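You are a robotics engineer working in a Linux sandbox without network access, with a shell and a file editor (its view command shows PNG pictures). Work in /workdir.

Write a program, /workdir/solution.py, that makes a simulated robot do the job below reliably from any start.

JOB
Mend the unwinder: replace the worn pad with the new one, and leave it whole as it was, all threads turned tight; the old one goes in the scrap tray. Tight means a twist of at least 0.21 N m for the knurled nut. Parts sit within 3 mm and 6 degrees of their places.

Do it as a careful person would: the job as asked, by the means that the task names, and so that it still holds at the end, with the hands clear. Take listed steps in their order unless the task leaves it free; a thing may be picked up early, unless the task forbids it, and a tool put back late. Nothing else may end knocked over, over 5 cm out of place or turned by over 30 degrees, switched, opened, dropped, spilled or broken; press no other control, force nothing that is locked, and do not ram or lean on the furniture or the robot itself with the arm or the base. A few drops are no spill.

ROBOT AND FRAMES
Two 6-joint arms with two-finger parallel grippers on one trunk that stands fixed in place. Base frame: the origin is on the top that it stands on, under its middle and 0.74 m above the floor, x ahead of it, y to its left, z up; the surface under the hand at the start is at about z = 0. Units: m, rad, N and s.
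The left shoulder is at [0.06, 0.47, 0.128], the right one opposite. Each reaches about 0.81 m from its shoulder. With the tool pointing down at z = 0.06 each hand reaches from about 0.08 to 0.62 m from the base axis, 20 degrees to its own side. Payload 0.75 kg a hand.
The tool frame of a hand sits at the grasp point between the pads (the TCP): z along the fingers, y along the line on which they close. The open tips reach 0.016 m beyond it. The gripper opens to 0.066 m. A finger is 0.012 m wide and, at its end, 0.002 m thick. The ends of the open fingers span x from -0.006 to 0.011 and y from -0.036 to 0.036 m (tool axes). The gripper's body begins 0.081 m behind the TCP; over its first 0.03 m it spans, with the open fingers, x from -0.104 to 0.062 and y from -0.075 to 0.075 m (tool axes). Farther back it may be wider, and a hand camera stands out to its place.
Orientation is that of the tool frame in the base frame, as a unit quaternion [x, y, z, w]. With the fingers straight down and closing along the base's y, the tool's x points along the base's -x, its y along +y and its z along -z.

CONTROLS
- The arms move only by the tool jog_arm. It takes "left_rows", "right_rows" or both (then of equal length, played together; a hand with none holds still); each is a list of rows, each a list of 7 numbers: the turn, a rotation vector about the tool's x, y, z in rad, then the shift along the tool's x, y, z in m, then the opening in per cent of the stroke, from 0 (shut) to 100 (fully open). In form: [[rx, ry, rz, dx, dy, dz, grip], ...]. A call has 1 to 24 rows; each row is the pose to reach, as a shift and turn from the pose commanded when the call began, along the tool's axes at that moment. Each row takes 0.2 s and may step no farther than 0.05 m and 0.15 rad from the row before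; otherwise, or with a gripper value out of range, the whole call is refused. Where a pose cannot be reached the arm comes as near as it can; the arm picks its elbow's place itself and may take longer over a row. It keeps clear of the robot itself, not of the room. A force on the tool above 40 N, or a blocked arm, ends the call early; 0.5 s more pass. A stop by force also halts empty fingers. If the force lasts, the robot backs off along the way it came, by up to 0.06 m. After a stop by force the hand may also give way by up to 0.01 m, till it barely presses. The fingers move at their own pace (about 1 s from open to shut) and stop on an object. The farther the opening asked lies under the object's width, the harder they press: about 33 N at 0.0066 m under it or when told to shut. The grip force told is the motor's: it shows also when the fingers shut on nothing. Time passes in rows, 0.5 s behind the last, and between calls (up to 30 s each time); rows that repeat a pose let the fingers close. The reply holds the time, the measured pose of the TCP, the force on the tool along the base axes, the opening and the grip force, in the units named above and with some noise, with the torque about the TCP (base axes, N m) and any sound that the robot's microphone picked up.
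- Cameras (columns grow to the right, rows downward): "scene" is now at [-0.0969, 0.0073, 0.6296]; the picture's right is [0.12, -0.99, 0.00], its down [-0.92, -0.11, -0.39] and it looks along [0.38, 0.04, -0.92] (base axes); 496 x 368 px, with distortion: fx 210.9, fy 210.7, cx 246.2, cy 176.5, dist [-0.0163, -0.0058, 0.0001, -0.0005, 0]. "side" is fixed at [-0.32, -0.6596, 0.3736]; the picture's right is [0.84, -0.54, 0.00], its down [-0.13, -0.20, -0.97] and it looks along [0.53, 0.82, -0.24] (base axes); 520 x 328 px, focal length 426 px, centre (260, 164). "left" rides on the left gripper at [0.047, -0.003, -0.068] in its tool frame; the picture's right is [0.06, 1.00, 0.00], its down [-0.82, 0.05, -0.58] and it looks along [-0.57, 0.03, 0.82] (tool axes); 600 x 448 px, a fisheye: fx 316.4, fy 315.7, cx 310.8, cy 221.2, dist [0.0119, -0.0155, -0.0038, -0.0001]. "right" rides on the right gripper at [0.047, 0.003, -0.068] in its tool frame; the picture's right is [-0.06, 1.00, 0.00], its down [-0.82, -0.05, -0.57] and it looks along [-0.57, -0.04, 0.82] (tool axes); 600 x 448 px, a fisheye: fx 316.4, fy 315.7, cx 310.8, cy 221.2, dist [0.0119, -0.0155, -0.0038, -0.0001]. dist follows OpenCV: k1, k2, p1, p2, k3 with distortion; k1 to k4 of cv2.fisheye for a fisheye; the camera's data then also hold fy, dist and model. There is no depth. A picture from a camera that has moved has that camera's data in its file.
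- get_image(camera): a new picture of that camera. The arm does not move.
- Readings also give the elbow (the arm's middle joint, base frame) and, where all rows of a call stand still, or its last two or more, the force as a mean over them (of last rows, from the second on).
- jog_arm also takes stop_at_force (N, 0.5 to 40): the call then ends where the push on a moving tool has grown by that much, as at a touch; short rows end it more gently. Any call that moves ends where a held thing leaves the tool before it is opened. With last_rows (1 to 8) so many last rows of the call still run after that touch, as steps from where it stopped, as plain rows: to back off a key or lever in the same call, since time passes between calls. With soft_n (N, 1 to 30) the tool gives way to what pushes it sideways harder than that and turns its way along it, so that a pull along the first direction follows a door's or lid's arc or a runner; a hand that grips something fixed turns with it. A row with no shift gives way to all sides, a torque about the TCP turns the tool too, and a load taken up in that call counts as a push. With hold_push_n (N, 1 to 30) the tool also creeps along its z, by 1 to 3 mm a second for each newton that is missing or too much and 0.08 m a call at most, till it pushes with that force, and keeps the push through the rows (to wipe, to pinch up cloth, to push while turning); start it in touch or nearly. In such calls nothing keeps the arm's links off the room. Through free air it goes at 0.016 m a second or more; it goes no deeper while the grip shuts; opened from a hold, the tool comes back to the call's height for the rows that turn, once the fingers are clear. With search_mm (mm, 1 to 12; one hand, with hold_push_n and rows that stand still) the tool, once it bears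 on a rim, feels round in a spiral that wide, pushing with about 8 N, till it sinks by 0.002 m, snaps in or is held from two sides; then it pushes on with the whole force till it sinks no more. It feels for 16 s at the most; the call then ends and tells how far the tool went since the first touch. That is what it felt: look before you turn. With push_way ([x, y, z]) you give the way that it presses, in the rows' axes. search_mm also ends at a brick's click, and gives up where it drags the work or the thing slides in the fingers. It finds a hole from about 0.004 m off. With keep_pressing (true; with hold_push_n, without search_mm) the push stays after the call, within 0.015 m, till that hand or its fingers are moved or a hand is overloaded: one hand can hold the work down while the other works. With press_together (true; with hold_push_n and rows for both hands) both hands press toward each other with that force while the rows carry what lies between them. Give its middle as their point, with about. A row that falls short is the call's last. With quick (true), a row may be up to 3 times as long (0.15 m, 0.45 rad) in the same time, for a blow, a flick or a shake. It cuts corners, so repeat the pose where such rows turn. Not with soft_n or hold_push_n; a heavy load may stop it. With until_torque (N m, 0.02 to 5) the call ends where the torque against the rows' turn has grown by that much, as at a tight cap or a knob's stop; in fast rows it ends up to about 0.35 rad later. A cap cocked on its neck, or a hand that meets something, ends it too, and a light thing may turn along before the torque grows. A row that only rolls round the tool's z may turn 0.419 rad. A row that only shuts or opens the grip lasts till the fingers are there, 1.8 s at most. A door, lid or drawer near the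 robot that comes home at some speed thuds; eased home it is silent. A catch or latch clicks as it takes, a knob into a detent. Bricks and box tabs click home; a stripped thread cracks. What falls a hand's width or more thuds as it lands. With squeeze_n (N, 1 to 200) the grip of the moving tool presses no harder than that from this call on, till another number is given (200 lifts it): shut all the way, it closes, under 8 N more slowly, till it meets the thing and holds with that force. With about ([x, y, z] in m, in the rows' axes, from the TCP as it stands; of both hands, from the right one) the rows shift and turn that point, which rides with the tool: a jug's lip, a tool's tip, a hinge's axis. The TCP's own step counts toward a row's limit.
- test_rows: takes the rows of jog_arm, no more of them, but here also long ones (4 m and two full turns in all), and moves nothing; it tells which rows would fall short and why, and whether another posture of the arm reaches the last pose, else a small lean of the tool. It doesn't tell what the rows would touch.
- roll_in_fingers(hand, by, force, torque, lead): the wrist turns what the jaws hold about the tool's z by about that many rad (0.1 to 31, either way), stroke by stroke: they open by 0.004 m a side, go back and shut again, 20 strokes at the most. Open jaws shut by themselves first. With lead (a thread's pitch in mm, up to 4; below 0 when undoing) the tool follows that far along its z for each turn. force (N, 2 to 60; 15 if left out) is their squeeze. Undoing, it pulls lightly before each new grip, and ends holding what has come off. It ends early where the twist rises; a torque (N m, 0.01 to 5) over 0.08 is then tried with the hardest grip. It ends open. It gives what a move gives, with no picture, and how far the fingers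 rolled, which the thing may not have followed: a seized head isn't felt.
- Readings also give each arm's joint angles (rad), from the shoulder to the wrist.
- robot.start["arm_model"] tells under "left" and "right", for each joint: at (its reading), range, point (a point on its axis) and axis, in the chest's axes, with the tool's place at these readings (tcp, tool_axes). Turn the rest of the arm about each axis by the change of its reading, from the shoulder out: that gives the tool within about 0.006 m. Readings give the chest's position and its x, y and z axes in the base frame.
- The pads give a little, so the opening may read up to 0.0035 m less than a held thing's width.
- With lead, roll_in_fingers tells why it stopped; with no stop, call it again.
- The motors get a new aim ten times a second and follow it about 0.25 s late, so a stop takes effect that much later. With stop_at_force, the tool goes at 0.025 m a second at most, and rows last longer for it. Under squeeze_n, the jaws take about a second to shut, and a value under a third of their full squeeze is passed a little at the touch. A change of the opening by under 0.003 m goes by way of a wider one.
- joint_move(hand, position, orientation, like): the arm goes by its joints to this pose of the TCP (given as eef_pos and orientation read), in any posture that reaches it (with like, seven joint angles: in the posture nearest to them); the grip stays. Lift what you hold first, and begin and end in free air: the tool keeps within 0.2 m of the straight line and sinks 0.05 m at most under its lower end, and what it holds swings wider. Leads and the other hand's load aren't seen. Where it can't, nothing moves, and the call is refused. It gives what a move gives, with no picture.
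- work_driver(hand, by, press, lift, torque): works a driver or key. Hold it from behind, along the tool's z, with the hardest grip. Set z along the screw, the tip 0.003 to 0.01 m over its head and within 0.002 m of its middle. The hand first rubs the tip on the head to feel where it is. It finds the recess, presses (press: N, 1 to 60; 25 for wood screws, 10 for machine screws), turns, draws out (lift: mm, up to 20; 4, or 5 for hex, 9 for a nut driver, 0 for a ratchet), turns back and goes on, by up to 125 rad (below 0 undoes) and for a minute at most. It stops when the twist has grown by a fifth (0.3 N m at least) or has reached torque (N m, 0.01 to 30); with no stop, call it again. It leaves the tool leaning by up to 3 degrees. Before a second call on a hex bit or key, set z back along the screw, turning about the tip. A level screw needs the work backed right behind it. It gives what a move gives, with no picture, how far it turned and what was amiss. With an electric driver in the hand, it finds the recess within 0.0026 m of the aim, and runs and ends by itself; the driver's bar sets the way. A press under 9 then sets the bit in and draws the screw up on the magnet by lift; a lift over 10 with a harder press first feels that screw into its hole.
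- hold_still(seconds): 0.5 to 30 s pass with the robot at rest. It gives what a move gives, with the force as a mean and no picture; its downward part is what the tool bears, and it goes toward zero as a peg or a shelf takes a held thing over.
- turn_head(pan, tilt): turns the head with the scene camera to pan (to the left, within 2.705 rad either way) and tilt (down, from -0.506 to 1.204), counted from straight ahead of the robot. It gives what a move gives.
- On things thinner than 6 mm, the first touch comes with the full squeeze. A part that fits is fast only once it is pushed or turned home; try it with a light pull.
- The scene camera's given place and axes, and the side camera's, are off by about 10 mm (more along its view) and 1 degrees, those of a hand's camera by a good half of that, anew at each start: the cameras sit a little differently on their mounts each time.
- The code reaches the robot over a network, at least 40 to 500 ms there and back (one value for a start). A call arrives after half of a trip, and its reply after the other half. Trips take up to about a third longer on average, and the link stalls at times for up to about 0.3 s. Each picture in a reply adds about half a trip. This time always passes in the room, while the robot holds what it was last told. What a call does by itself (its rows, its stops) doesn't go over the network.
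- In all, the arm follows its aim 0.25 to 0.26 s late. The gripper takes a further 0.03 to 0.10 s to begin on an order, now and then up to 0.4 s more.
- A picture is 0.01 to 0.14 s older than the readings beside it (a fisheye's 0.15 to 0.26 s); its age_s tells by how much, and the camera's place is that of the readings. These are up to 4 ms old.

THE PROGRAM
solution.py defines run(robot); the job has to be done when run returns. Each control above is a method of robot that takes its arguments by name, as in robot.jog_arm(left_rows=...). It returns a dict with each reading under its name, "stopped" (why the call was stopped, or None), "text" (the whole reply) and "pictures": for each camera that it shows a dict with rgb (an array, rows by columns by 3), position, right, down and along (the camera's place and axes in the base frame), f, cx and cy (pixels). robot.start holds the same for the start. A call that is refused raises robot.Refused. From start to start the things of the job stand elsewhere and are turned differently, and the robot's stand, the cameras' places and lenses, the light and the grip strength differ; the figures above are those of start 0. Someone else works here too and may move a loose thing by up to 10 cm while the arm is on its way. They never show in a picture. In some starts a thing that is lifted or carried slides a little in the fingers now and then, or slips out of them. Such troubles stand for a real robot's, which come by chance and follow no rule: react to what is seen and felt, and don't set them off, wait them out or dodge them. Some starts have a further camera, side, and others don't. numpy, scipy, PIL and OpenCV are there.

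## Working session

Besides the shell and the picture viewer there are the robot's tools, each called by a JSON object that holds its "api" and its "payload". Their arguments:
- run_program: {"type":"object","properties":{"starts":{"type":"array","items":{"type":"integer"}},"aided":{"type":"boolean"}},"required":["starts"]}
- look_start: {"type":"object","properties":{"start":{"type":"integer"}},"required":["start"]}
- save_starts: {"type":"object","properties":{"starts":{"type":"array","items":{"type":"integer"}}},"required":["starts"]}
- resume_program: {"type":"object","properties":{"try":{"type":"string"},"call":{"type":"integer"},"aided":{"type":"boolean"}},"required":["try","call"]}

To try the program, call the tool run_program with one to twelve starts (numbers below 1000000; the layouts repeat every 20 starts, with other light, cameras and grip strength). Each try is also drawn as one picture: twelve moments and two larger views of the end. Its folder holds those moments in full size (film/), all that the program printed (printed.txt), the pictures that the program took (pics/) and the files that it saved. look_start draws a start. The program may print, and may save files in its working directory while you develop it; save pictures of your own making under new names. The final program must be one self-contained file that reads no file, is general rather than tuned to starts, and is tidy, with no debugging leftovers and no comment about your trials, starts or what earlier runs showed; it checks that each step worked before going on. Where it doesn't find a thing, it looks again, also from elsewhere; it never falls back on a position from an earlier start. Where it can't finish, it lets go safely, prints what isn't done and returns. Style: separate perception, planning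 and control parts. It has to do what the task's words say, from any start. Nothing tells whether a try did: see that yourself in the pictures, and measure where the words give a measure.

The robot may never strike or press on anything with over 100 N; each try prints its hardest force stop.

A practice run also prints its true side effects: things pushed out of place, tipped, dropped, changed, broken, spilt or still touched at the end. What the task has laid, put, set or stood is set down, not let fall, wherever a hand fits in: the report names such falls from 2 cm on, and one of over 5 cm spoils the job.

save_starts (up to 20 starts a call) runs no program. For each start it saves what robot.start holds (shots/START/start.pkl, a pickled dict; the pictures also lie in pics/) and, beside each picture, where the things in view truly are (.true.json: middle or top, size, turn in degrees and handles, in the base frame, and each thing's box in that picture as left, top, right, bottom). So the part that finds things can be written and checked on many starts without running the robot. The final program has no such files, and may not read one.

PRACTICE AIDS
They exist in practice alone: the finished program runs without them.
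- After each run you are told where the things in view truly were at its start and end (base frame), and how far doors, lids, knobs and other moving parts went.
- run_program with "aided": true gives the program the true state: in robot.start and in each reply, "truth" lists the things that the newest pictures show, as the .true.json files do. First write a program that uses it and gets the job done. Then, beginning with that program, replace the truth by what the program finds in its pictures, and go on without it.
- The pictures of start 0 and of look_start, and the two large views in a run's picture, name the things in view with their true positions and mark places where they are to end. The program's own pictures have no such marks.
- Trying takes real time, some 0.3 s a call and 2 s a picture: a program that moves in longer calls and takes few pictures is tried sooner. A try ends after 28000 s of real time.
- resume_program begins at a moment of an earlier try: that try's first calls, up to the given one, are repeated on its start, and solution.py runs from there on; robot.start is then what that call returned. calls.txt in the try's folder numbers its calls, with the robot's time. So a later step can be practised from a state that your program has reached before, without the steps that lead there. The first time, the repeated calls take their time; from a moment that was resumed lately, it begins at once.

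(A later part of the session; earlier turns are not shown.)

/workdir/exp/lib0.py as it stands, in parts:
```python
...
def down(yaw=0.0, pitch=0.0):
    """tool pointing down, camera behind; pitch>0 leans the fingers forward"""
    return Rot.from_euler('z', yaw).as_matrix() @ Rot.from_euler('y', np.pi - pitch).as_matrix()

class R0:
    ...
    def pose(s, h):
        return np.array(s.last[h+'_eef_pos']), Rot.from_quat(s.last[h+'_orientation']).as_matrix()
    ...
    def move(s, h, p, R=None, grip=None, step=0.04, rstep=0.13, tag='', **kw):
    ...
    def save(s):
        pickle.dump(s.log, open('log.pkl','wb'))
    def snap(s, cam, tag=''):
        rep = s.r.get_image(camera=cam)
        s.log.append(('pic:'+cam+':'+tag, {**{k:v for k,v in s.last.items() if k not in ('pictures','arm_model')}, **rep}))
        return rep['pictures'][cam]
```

View /workdir/view/a.png

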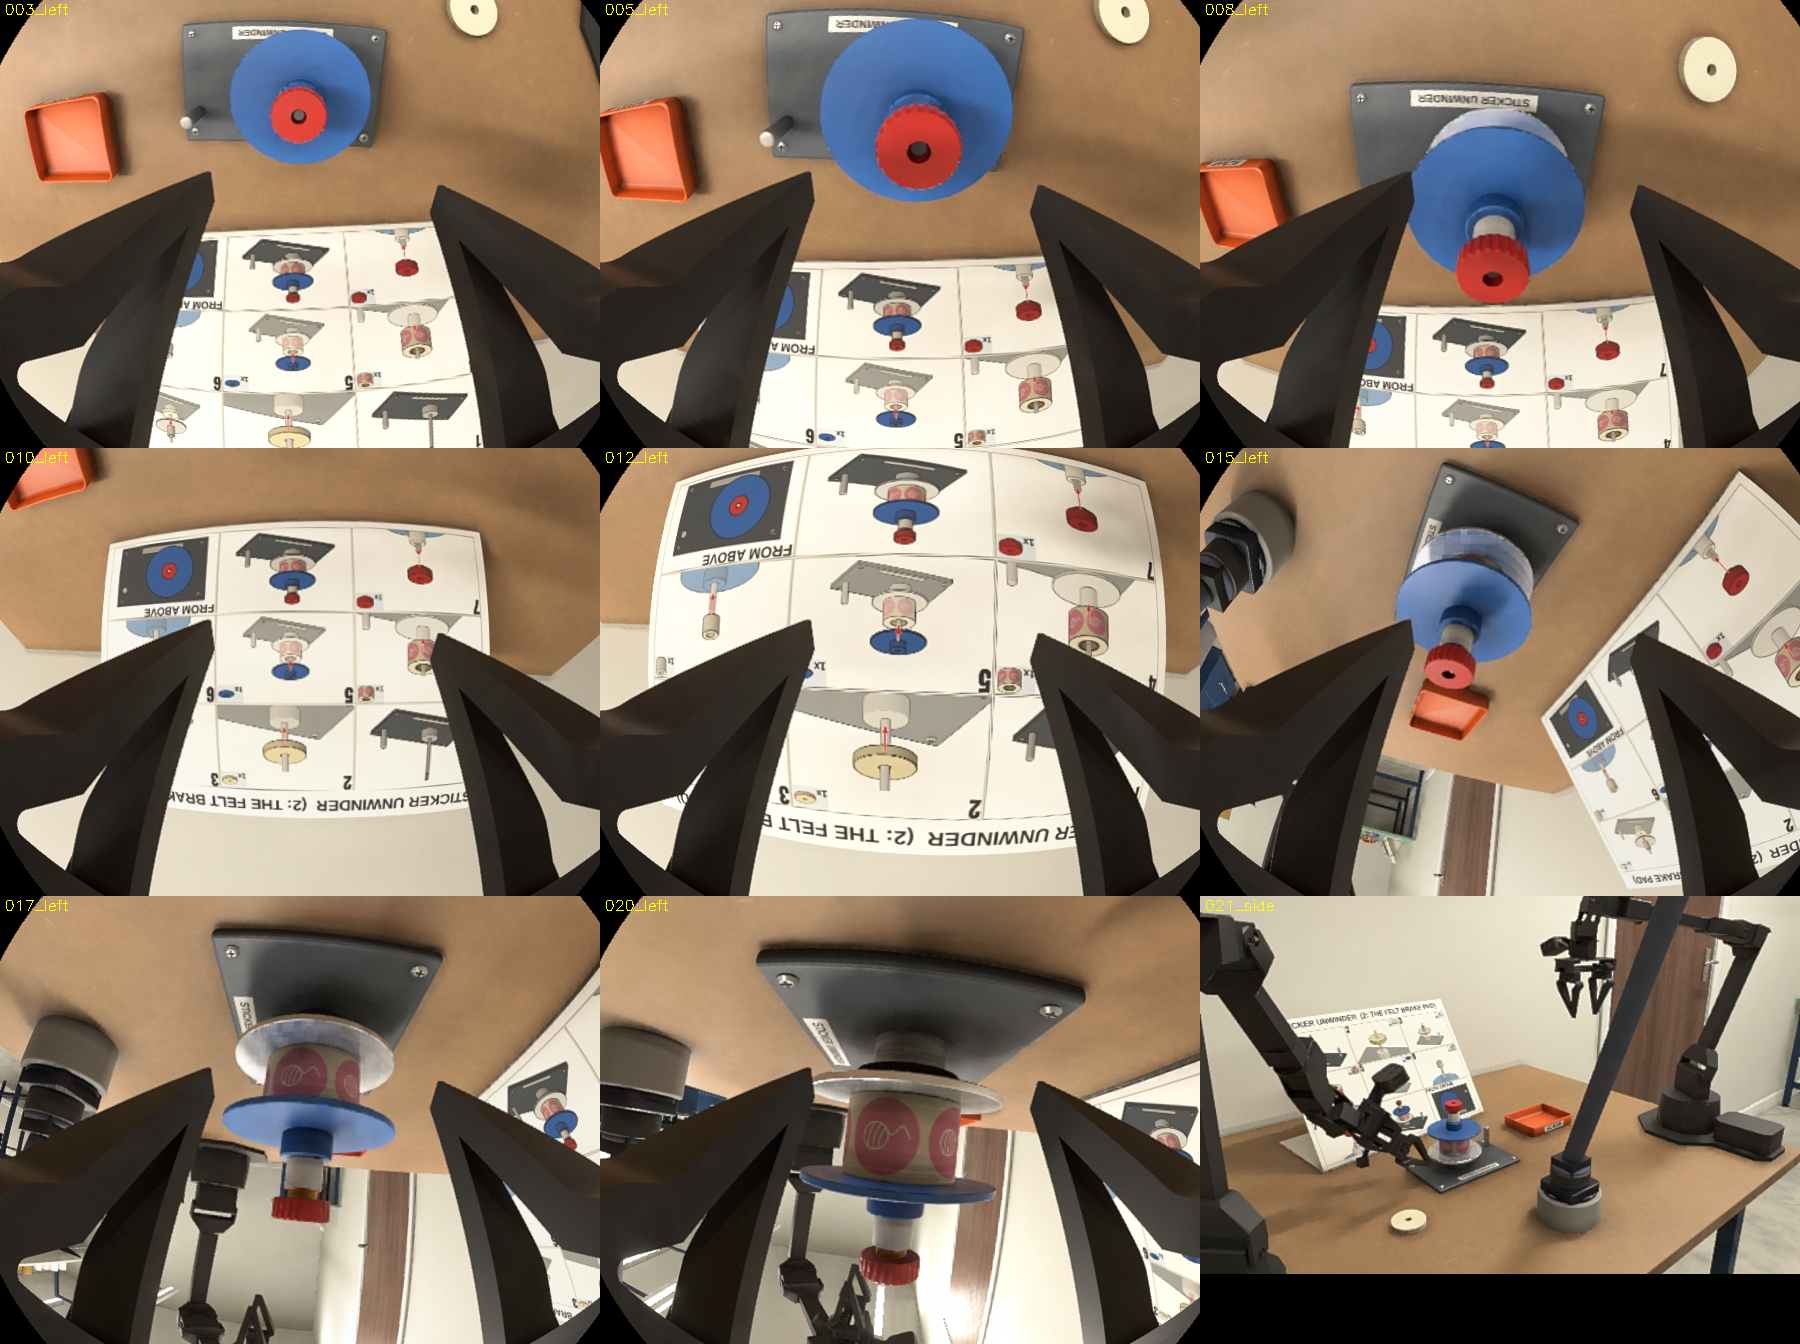

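View /workdir/view/b.png

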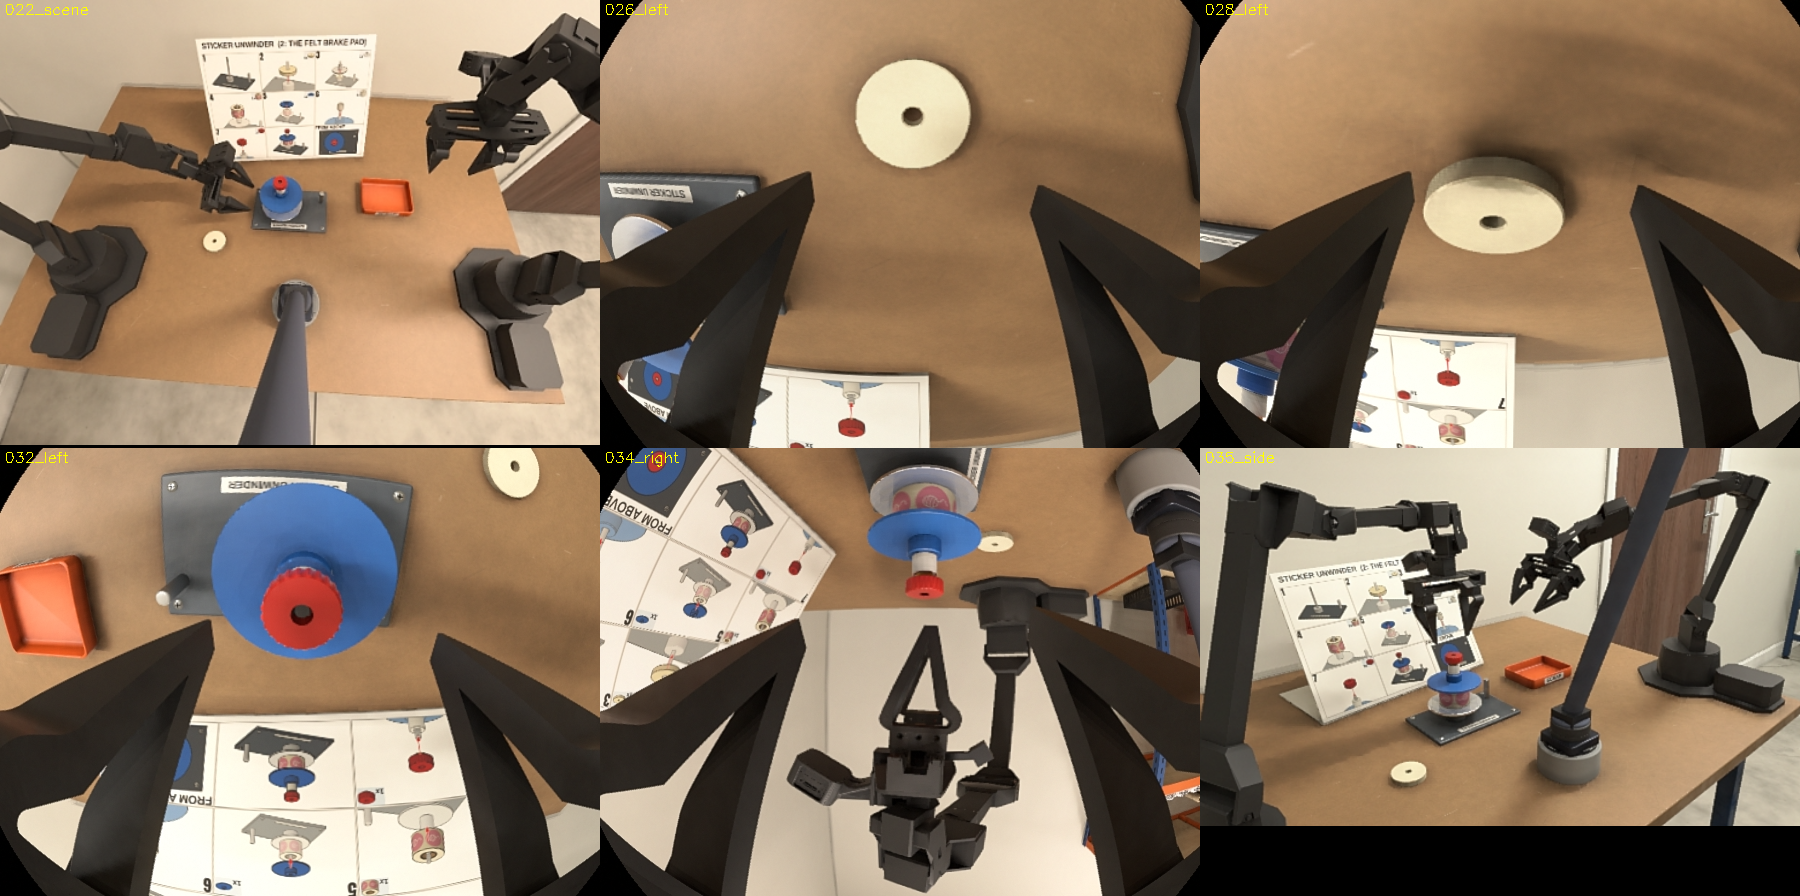

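```bash
cd /workdir; cat > tools/cam.py <<'E'
import numpy as np, cv2, pickle
from scipy.spatial.transform import Rotation as Rot
from scipy.optimize import least_squares
def camRT(p): return np.array([p['right'],p['down'],p['along']],float).T, np.array(p['position'],float)
def orth(R):
    u,_,v=np.linalg.svd(R); return u@v
def proj_c(p,X):
    X=np.atleast_2d(X); fx=p['f']; fy=p.get('fy',fx)
    if p.get('model')=='fisheye':
        r=np.hypot(X[:,0],X[:,1])+1e-12; th=np.arctan2(r,X[:,2]); k=p['dist']; t2=th*th
        d=th*(1+t2*(k[0]+t2*(k[1]+t2*(k[2]+t2*k[3]))))/r
        return np.c_[p['cx']+fx*d*X[:,0],p['cy']+fy*d*X[:,1]]
    x=X[:,0]/X[:,2]; y=X[:,1]/X[:,2]
    if 'dist' in p:
        k1,k2,p1,p2,k3=p['dist']; r2=x*x+y*y; s=1+r2*(k1+r2*(k2+r2*k3))
        x,y=x*s+2*p1*x*y+p2*(r2+2*x*x), y*s+p1*(r2+2*y*y)+2*p2*x*y
    return np.c_[p['cx']+fx*x,p['cy']+fy*y]
def proj(p,X,R=None,t=None):
    if R is None: R,t=camRT(p)
    return proj_c(p,(np.atleast_2d(X)-t)@R)
def load(run):
    L=pickle.load(open(run+'/log.pkl','rb'))
    return [(t,r) for t,r in L if t.startswith('pic:')]
def crop(im,c,w=20,z=8):
    x,y=int(round(c[0])),int(round(c[1])); b=cv2.copyMakeBorder(im,w+50,w+50,w+50,w+50,0)
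    return cv2.resize(b[y+50:y+50+2*w+1,x+50:x+50+2*w+1],None,fx=z,fy=z,interpolation=cv2.INTER_CUBIC)
E
cat > tools/t1.py <<'E'
import sys; sys.path.insert(0,'tools')
from cam import *
L=load('runs/003_start9')
P=[r['pictures'][t.split(':')[1]] for t,r in L]
ims=[P[1]['rgb'][0:220,150:450],P[7]['rgb'][30:420,140:500],P[6]['rgb'][20:340,190:460],P[2]['rgb'][70:320,140:420]]
a=cv2.resize(ims[1],None,fx=3,fy=3,interpolation=cv2.INTER_CUBIC)[::-1,::-1]
b=cv2.resize(ims[0],None,fx=2.6,fy=2.6,interpolation=cv2.INTER_CUBIC); c=cv2.resize(ims[3],None,fx=2.4,fy=2.4,interpolation=cv2.INTER_CUBIC)
o=np.zeros((1180,1080+790,3),np.uint8); o[:a.shape[0],:1080]=a; o[:b.shape[0],1080:1080+b.shape[1]]=b; o[575:575+c.shape[0],1080:1080+c.shape[1]]=c
cv2.imwrite('view/a.png',o[...,::-1])
E
python3 tools/t1.py
```

```text
(no output)
```

View /workdir/view/a.png

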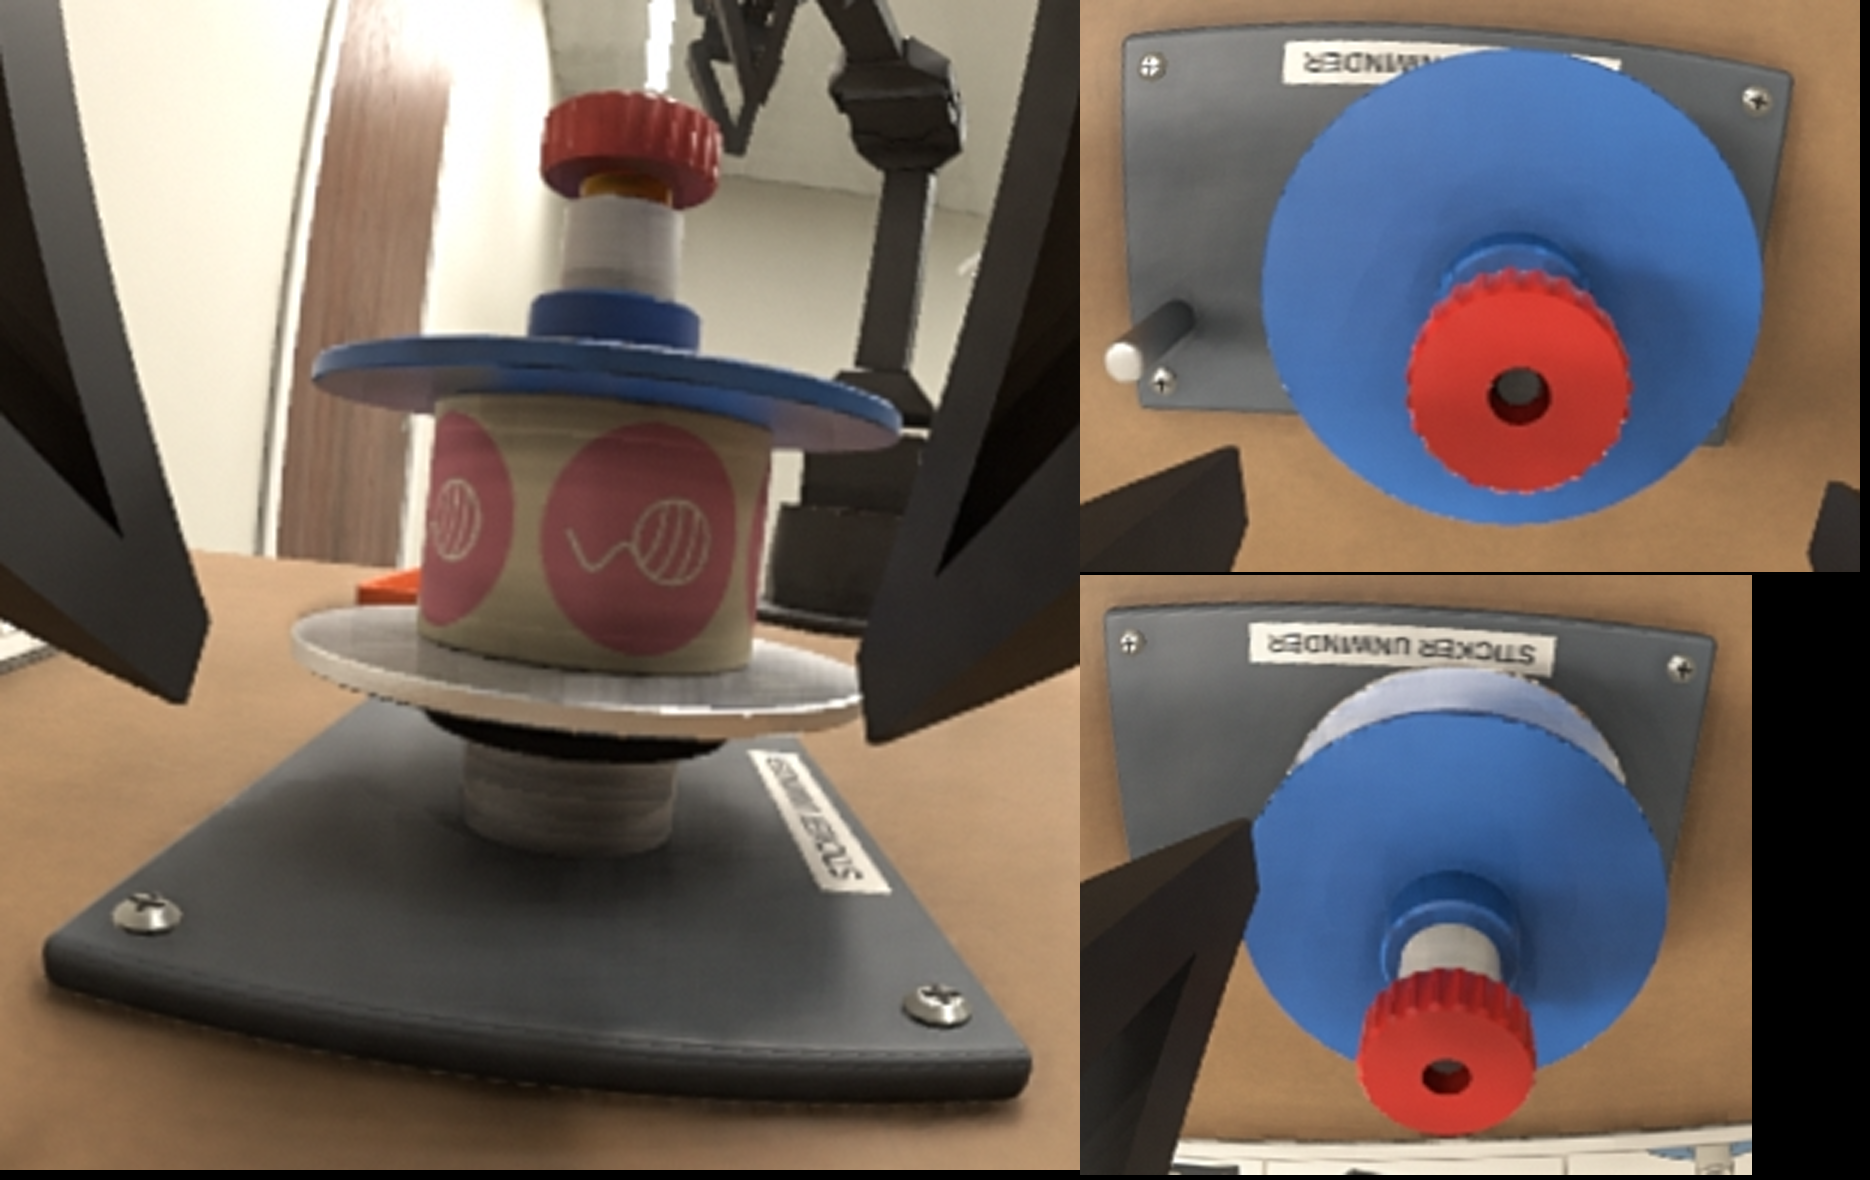

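```bash
cd /workdir; cat > tools/t2.py <<'E'
import sys; sys.path.insert(0,'tools')
from cam import *
L=load('runs/003_start9')
P=[r['pictures'][t.split(':')[1]] for t,r in L]
# hand-picked: screws A(-x,-y) B(-x,+y) C(+x,-y) D(+x,+y), post top, nut hole
obs={0:dict(A=(191,33),B=(376,38),C=(195,131),D=(364,138),P=(186,123),N=(299,116)),
1:dict(A=(177,25),B=(410,38.5),C=(181.5,147),P=(167,138.5),N=(319,151.5)),
2:dict(A=(160.5,97.5),B=(391,108),N=(292.5,278.5)),
5:dict(B=(248,32),D=(362,81),N=(248.5,227)),
6:dict(B=(231.5,56),D=(420,75.5)),
7:dict(B=(187.5,85),D=(451,115)),
12:dict(A=(172,38),B=(399,47.5),C=(178,156),P=(163,150),N=(302,163.5))}
S=np.array([.24,.05,0])
def pts(g): return dict(A=[g[0],g[2],.009],B=[g[0],g[3],.009],C=[g[1],g[2],.009],D=[g[1],g[3],.009],P=[g[4],g[5],g[6]],N=[0,0,.134])
ks=list(obs)
def res(x):
    g=x[:7]; out=[]; X=pts(g)
    for i,k in enumerate(ks):
        e=x[7+6*i:13+6*i]; R,t=camRT(P[k]); R=Rot.from_rotvec(e[:3]).as_matrix()@R; t=t+e[3:]
        for n,u in obs[k].items(): out+=list(proj(P[k],np.array(X[n])+S,R,t)[0]-u)
        out+=list(e[:3]/0.05)+list(e[3:]/0.01)
    return np.array(out)
x0=np.r_[-.06,.05,-.12,.06,.03,-.11,.05,np.zeros(6*len(ks))]
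r=least_squares(res,x0); print(np.round(r.x[:7]*1000,1)); print(np.abs(r.fun).max())
for i,k in enumerate(ks):
    e=r.x[7+6*i:13+6*i]; print(k,np.round(np.degrees(e[:3]),2),np.round(e[3:]*1000,1))
E
python3 tools/t2.py
```

```text
[ -47.7   51.6 -104.4   64.7   30.7  -99.3   47.1]
0.7539991305397847
0 [0.47 1.1  0.69] [1.3 2.1 0. ]
1 [0.64 1.03 1.22] [2.3 0.9 1.2]
2 [0.57 0.45 1.05] [ 0.1  1.6 -0.2]
5 [0.02 1.95 1.12] [-2.2  1.  -1.9]
6 [-0.45  2.16  1.22] [-3.  -2.3  0.2]
7 [-1.12  2.    1.45] [ 1.5 -7.2  3.6]
12 [0.44 1.5  1.07] [3.3 1.5 1. ]
```

```bash
cd /workdir; mkdir -p src; cat > tools/fit0.py <<'E'
"""prototype edge fitter used to measure geometry"""
import numpy as np, cv2, pickle
from scipy.spatial.transform import Rotation as Rot
from scipy.optimize import least_squares
from scipy.ndimage import map_coordinates
from cam import *
def lab_of(rgb):
    return cv2.GaussianBlur(cv2.cvtColor(rgb.astype(np.float32)/255,cv2.COLOR_RGB2Lab),(0,0),0.6)
def profiles(lab,uv,n,reach):
    s=np.arange(-reach-1,reach+1.01,0.5,dtype=np.float32); t=np.c_[-n[:,1],n[:,0]]
    acc=0
    for k in (-1.2,0,1.2):
        q=(uv+k*t)[:,None,:]+s[None,:,None]*n[:,None,:]
        acc=acc+cv2.remap(lab,q[...,0].astype(np.float32),q[...,1].astype(np.float32),cv2.INTER_LINEAR,borderMode=cv2.BORDER_REPLICATE)/3
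    g=np.linalg.norm(acc[:,2:]-acc[:,:-2],axis=2)
    return s[1:-1],g
def peaks(s,g,sig):
    m=g[:,1:-1]; pk=(m>=g[:,:-2])&(m>g[:,2:])
    w=np.where(pk,np.minimum(m,25)*np.exp(-0.5*(s[1:-1]/sig)**2),0); j=w.argmax(1); i=np.arange(len(g))
    a,b,c=g[i,j],g[i,j+1],g[i,j+2]
    return s[j+1]+0.25*(a-c)/np.minimum(a-2*b+c,-1e-6), np.where(w[i,j]>0,b,0)
def hidden(X,eye,cyls,eps=2e-4):
    """cyls: (cx,cy,r,z0,z1)"""
    h=np.zeros(len(X),bool); D=eye-X
    for cx,cy,r,z0,z1 in cyls:
        p=X[:,:2]-[cx,cy]; d=D[:,:2]; a=(d*d).sum(1)+1e-15; b=(p*d).sum(1); c=(p*p).sum(1)-(r-eps)**2
        q=b*b-a*c; sq=np.sqrt(np.maximum(q,0)); t0,t1=(-b-sq)/a,(-b+sq)/a
        dz=np.where(abs(D[:,2])<1e-9,1e-9,D[:,2]); u0,u1=(z0+eps-X[:,2])/dz,(z1-eps-X[:,2])/dz
        lo=np.maximum.reduce([t0,np.minimum(u0,u1),np.zeros(len(X))]); hi=np.minimum.reduce([t1,np.maximum(u0,u1),np.ones(len(X))])
        h|=(q>0)&(hi>lo)
    return h
def ring(cx,cy,r,z,n=60):
    a=np.arange(n)*2*np.pi/n
    return np.c_[cx+r*np.cos(a),cy+r*np.sin(a),np.full(n,z)],np.c_[-np.sin(a),np.cos(a),0*a]
def sides(cx,cy,r,z0,z1,eye,n=6):
    d=eye[:2]-[cx,cy]; L=np.hypot(*d); a0=np.arctan2(d[1],d[0]); b=np.arccos(min(r/L,1)); z=np.linspace(z0,z1,n+2)[1:-1]
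    X=np.vstack([np.c_[np.full(n,cx+r*np.cos(a)),np.full(n,cy+r*np.sin(a)),z] for a in (a0-b,a0+b)])
    return X,np.tile([0,0,1.],(2*n,1))
def plate(x0,x1,y0,y1,h,rho,eye,n=24):
    out=[];T=[]
    for nrm,d,lo,hi in (([-1,0,0],-x0,y0,y1),([1,0,0],x1,y0,y1),([0,-1,0],-y0,x0,x1),([0,1,0],y1,x0,x1)):
        nrm=np.array(nrm,float); t=np.abs(nrm[[1,0,2]]); e=eye@nrm-d
        zc=h-rho if e<0 else rho
        v=np.array([e+rho,eye[2]-zc]); v/=np.linalg.norm(v); o=np.array([v[1],-v[0]])*rho
        out.append(np.linspace(lo+.006,hi-.006,n)[:,None]*t+nrm*(d-rho+o[0])+[0,0,zc+o[1]]); T.append(np.tile(t,(n,1)))
    return np.vstack(out),np.vstack(T)
def uvn(p,X,T,R,t):
    uv=proj(p,X,R,t); d=proj(p,X+1e-4*T,R,t)-uv; d/=np.linalg.norm(d,axis=1)[:,None]+1e-12
    return uv,np.c_[d[:,1],-d[:,0]]
def draw(rgb,uv,ok=None,z=2):
    im=cv2.resize(rgb,None,fx=z,fy=z,interpolation=cv2.INTER_CUBIC)
    for i,u in enumerate(uv):
        c=(0,255,0) if ok is None or ok[i] else (255,0,255)
        if np.all(np.abs(u)<2000): cv2.circle(im,(int(((u[0]+.5)*z-.5)*16),int(((u[1]+.5)*z-.5)*16)),18,c,-1,cv2.LINE_AA,4)
    return im
E
cat > tools/fing.py <<'E'
import sys; sys.path.insert(0,'tools')
from fit0 import *
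# mean finger silhouette over all starts, and where nominal tip corners project
ims=[]
for s in (9,4,0):
  st=pickle.load(open(f'shots/{s}/start.pkl','rb'))
  for h in ('left','right'):
    p=st['pictures'][h]; Rt=Rot.from_quat(st[h+'_orientation']).as_matrix(); pt=np.array(st[h+'_eef_pos']); R,t=camRT(p)
    if s==9: print(h,np.round(Rt.T@(t-pt),4),np.round(Rt.T@R,3).tolist())
    X=np.array([[x,y,z] for y in(-.033,.033) for x,z in((-.006,.016),(.006,.016),(0,0),(-.006,0),(.006,0))])
    im=(255*(p['rgb']/255)**0.6).astype(np.uint8)
    ims.append(draw(im,proj(p,X@Rt.T+pt),z=1.5)[170:,:])
cv2.imwrite('view/a.png',np.vstack([np.hstack(ims[i:i+2]) for i in (0,2,4)])[...,::-1])
for s in range(20):
  st=pickle.load(open(f'shots/{s}/start.pkl','rb')); h='left'
  p=st['pictures'][h]; Rt=Rot.from_quat(st[h+'_orientation']).as_matrix(); pt=np.array(st[h+'_eef_pos']); R,t=camRT(p)
  if s<6: print(np.round(Rt.T@(t-pt),4),np.round(Rt.T@R[:,2],3),p['f'],p['cx'],p['cy'],p['dist'],p['rgb'].shape)
E
python3 tools/fing.py
```

```text
left [ 0.0475 -0.0027 -0.0681] [[0.059, -0.817, -0.573], [0.998, 0.049, 0.033], [0.001, -0.574, 0.819]]
right [ 0.0464  0.0023 -0.069 ] [[-0.059, -0.817, -0.573], [0.998, -0.048, -0.035], [0.001, -0.574, 0.819]]
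[ 0.0467 -0.0032 -0.0681] [-0.575  0.037  0.818] 316.4 310.8 221.2 [ 0.0119 -0.0155 -0.0038 -0.0001] (448, 600, 3)
[ 0.047  -0.0024 -0.0682] [-0.573  0.034  0.819] 316.4 310.8 221.2 [ 0.0119 -0.0155 -0.0038 -0.0001] (448, 600, 3)
[ 0.0475 -0.0023 -0.0681] [-0.573  0.033  0.819] 316.4 310.8 221.2 [ 0.0119 -0.0155 -0.0038 -0.0001] (448, 600, 3)
[ 0.0475 -0.0031 -0.0681] [-0.574  0.036  0.818] 316.4 310.8 221.2 [ 0.0119 -0.0155 -0.0038 -0.0001] (448, 600, 3)
[ 0.0466 -0.0025 -0.0685] [-0.574  0.033  0.818] 316.4 310.8 221.2 [ 0.0119 -0.0155 -0.0038 -0.0001] (448, 600, 3)
[ 0.047  -0.0024 -0.0683] [-0.575  0.035  0.818] 316.4 310.8 221.2 [ 0.0119 -0.0155 -0.0038 -0.0001] (448, 600, 3)
```

View /workdir/view/a.png

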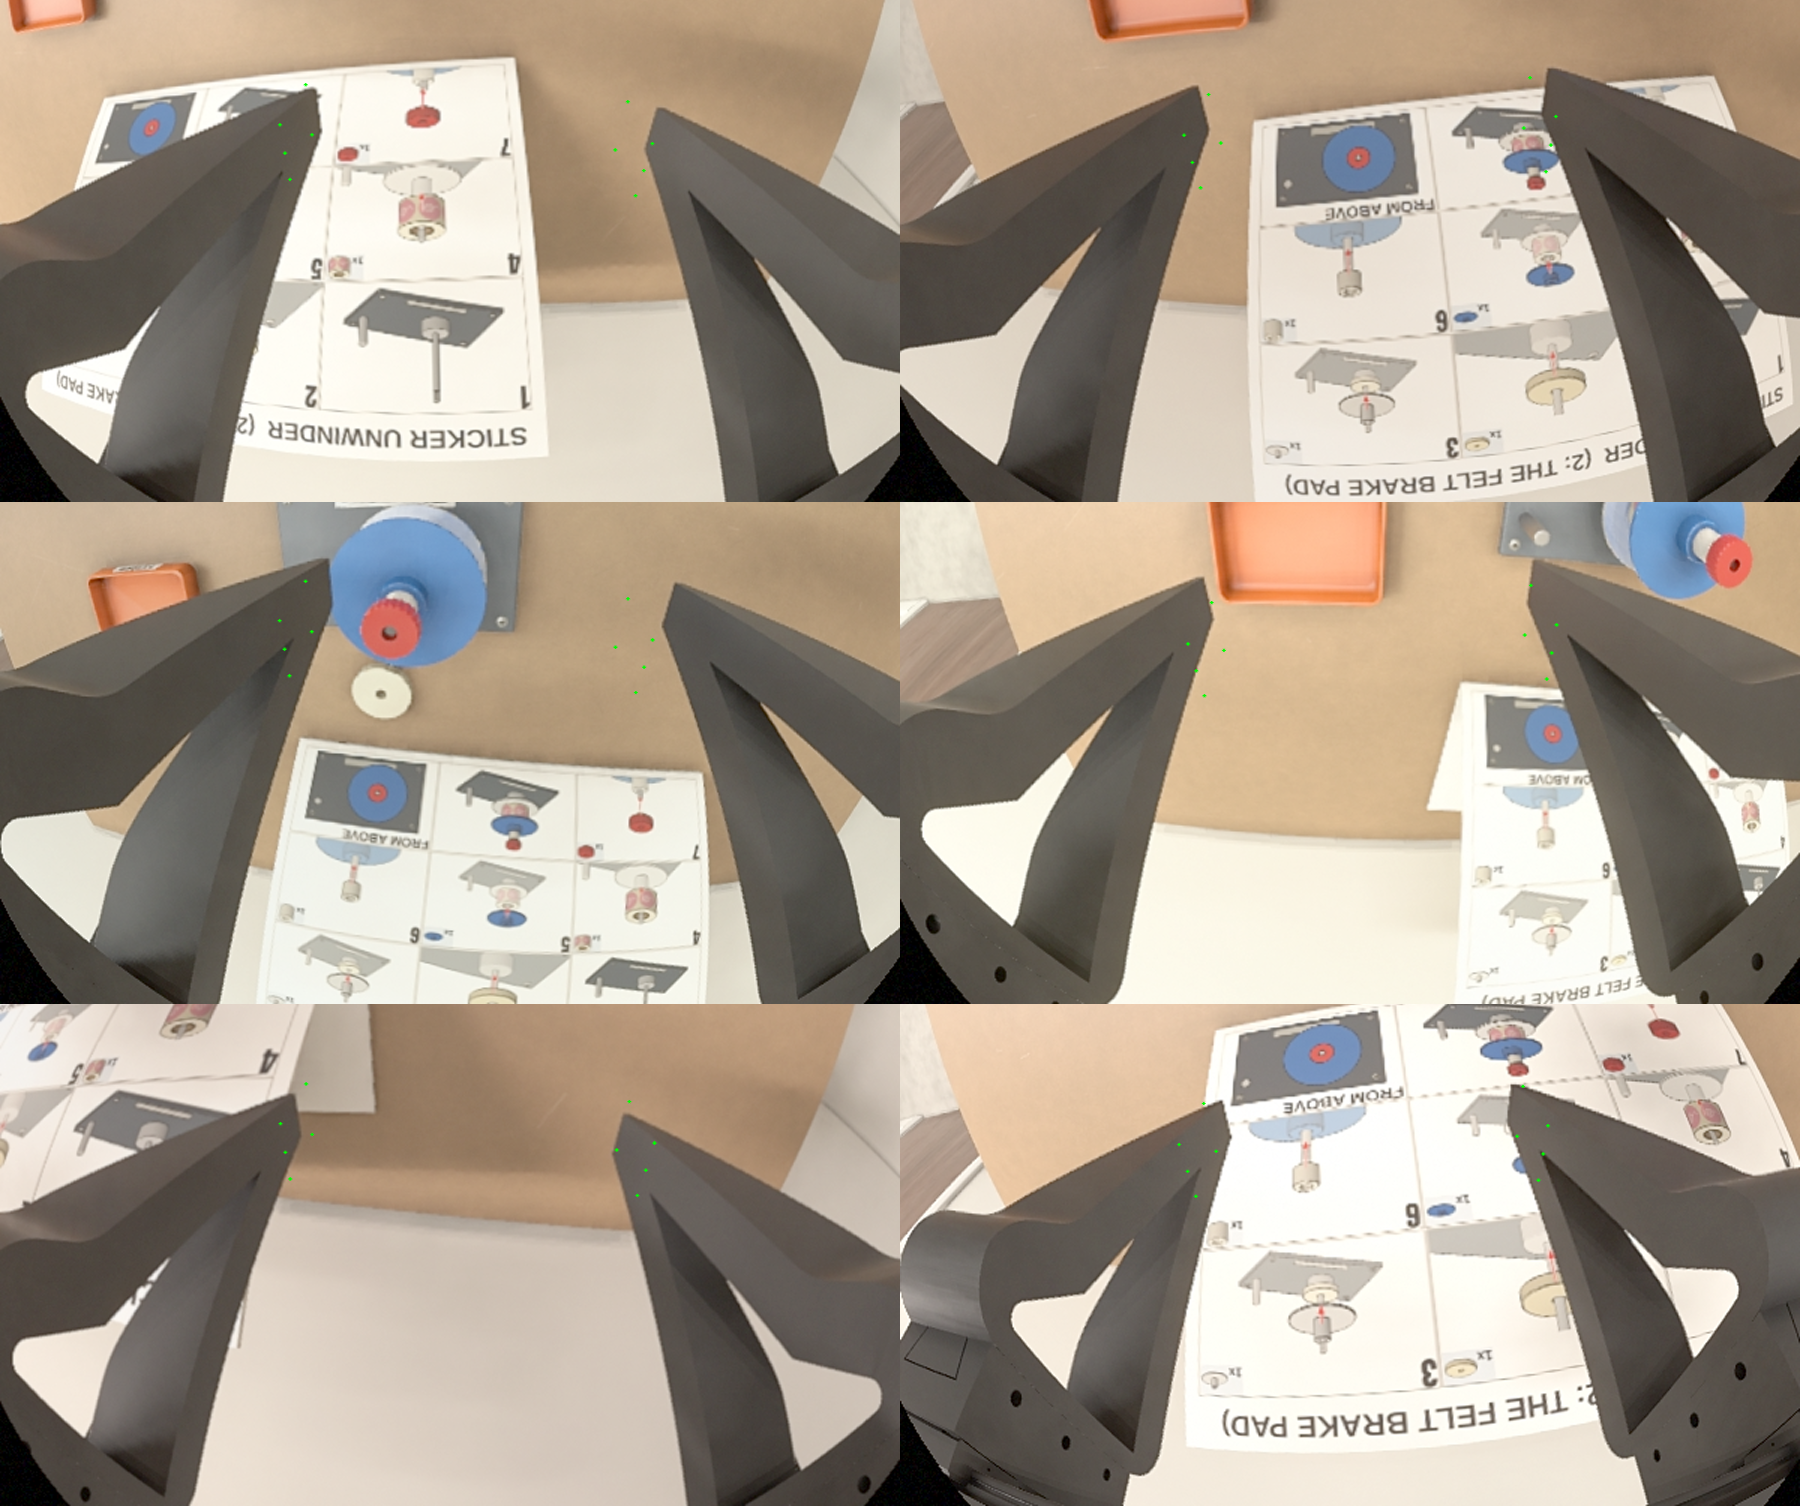

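```bash
cd /workdir; cat > exp/e2.py <<'E'
def run(robot):
    import builtins; global print; print=lambda *a,**k:None
    a = R0(robot)
    S = np.array([t for t in robot.start['truth'] if t['name']=='top flange'][0]['centre'])*[1,1,0]
    rng=np.random.default_rng(1)
    sh={'left':np.array([.06,.47,0]),'right':np.array([.06,-.47,0])}
    rad={h:np.arctan2(*(S-sh[h])[1::-1]) for h in sh}
    home={h:sh[h]+[0.14,-np.sign(sh[h][1])*0.2,0.27] for h in sh}
    for h in sh:
        a.move(h,[*a.pose(h)[0][:2],0.31]); a.move(h,home[h],down(rad[h]))
    for h in sh:
        for g in (100,65,35,5,100):
            a.move(h,a.pose(h)[0],grip=g); a.move(h,a.pose(h)[0]); a.snap(h,'fing')
    h='left' if S[1]>-0.01 else 'right'; o='right' if h=='left' else 'left'
    u=lambda y:np.array([np.cos(y),np.sin(y),0])
    R=down(rad[h]); p=S+[0,0,0.18]
    a.move(h,p+[0,0,0.04],R)
    for d in ([.03,0,0],[-.03,0,0],[0,.03,0],[0,-.03,0],[0,0,.03],[0,0,-.02]):
        a.move(h,p+d,down(rad[h]+0.2*np.sign(d[0]+d[1]+d[2]))); a.move(h,p,R); a.move(h,p,R); a.snap(h,'hyst')
    for k in range(12):
        y=rad[h]+rng.uniform(-.9,.9); a.move(h,S+[*rng.uniform(-.04,.04,2),rng.uniform(.18,.24)]-0.02*u(y),down(y,rng.uniform(0,.4))); a.snap(h,'rand')
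    a.move(h,S-0.13*u(rad[h])+[0,0,.2],R)
    for k in range(6):
        y=rad[h]+rng.uniform(-.4,.4); a.move(h,S-rng.uniform(.12,.17)*u(y)+[0,0,rng.uniform(.06,.12)],down(y,rng.uniform(0,.5))); a.snap(h,'low')
    a.move(h,a.pose(h)[0]+[0,0,.1]); a.move(h,home[h],R)
    for k in range(6):
        y=rad[o]+rng.uniform(-.3,.3); a.move(o,S-rng.uniform(.09,.14)*u(y)+[0,0,rng.uniform(.12,.2)],down(y,rng.uniform(.3,.8))); a.snap(o,'obs')
    a.save()
E
cat exp/lib0.py exp/e2.py > solution.py
```

```text
(no output)
```

{"api": "run_program", "payload": {"starts": [4,3,0], "aided": true}}

```text
start 4: the program ran to its end; ended at 81 s after 110 calls; force stops 0; side effects: none; picture: runs/004_start4/film.png
truly, at the start (base frame, m): new pad middle [0.464, 0.012, 0.005], turned -64.0 degrees; spool platter middle [0.34, 0.05, 0.055], turned -90.0 degrees; sticker roll middle [0.34, 0.05, 0.06], turned -90.0 degrees; top flange middle [0.34, 0.05, 0.089], turned -90.0 degrees; spacer sleeve middle [0.34, 0.05, 0.108], turned -90.0 degrees; knurled nut middle [0.34, 0.05, 0.125], turned -90.0 degrees; pad tray top [0.39, -0.22, 0.004], turned -90.0 degrees; scrap tray middle [0.39, -0.22, 0.013], turned -90.0 degrees; unwinder leaflet middle [0.636, 0.125, 0.133], turned -94.0 degrees
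truly, at the end (base frame, m): new pad middle [0.464, 0.012, 0.005], turned -64.0 degrees; spool platter middle [0.34, 0.05, 0.055], turned -90.0 degrees; sticker roll middle [0.34, 0.05, 0.06], turned -90.0 degrees; top flange middle [0.34, 0.05, 0.089], turned -90.0 degrees; spacer sleeve middle [0.34, 0.05, 0.108], turned -90.0 degrees; knurled nut middle [0.34, 0.05, 0.125], turned -90.0 degrees; pad tray top [0.39, -0.22, 0.004], turned -90.0 degrees; scrap tray middle [0.39, -0.22, 0.013], turned -90.0 degrees; unwinder leaflet middle [0.636, 0.125, 0.133], turned -94.0 degrees

start 3: the program ran to its end; ended at 91 s after 110 calls; force stops 0; side effects: none; picture: runs/004_start3/film.png
truly, at the start (base frame, m): new pad middle [0.069, 0.153, 0.005], turned -99.0 degrees; spool platter middle [0.14, -0.05, 0.055], turned -90.0 degrees; sticker roll middle [0.14, -0.05, 0.06], turned -90.0 degrees; top flange middle [0.14, -0.05, 0.089], turned -90.0 degrees; spacer sleeve middle [0.14, -0.05, 0.108], turned -90.0 degrees; knurled nut middle [0.14, -0.05, 0.125], turned -90.0 degrees; pad tray top [0.19, -0.32, 0.004], turned -90.0 degrees; scrap tray middle [0.19, -0.32, 0.013], turned -90.0 degrees
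truly, at the end (base frame, m): new pad middle [0.069, 0.153, 0.005], turned -99.0 degrees; spool platter middle [0.14, -0.05, 0.055], turned -90.0 degrees; sticker roll middle [0.14, -0.05, 0.06], turned -90.0 degrees; top flange middle [0.14, -0.05, 0.089], turned -90.0 degrees; spacer sleeve middle [0.14, -0.05, 0.108], turned -90.0 degrees; knurled nut middle [0.14, -0.05, 0.125], turned -90.0 degrees; pad tray top [0.19, -0.32, 0.004], turned -90.0 degrees; scrap tray middle [0.19, -0.32, 0.013], turned -90.0 degrees; unwinder leaflet middle [0.422, 0.051, 0.133], turned -92.0 degrees

start 0: the program ran to its end; ended at 106 s after 110 calls; force stops 0; side effects: none; picture: runs/004_start0/film.png
truly, at the start (base frame, m): new pad middle [0.171, 0.25, 0.005], turned 139.0 degrees; spool platter middle [0.14, 0.05, 0.055], turned -90.0 degrees; sticker roll middle [0.14, 0.05, 0.06], turned -90.0 degrees; top flange middle [0.14, 0.05, 0.089], turned -90.0 degrees; spacer sleeve middle [0.14, 0.05, 0.108], turned -90.0 degrees; knurled nut middle [0.14, 0.05, 0.125], turned -90.0 degrees; pad tray top [0.19, -0.22, 0.004], turned -90.0 degrees; unwinder leaflet middle [0.403, 0.018, 0.133], turned -86.0 degrees; scrap tray middle [0.19, -0.22, 0.013], turned -90.0 degrees
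truly, at the end (base frame, m): new pad middle [0.171, 0.25, 0.005], turned 139.0 degrees; spool platter middle [0.14, 0.05, 0.055], turned -90.0 degrees; sticker roll middle [0.14, 0.05, 0.06], turned -90.0 degrees; top flange middle [0.14, 0.05, 0.089], turned -90.0 degrees; spacer sleeve middle [0.14, 0.05, 0.108], turned -90.0 degrees; knurled nut middle [0.14, 0.05, 0.125], turned -90.0 degrees; pad tray top [0.19, -0.22, 0.004], turned -90.0 degrees; scrap tray middle [0.19, -0.22, 0.013], turned -90.0 degrees; unwinder leaflet middle [0.403, 0.018, 0.133], turned -86.0 degrees
```

```bash
cd /workdir; ls runs
```

```text
002_start9
003_start9
004_start0
004_start3
004_start4
```

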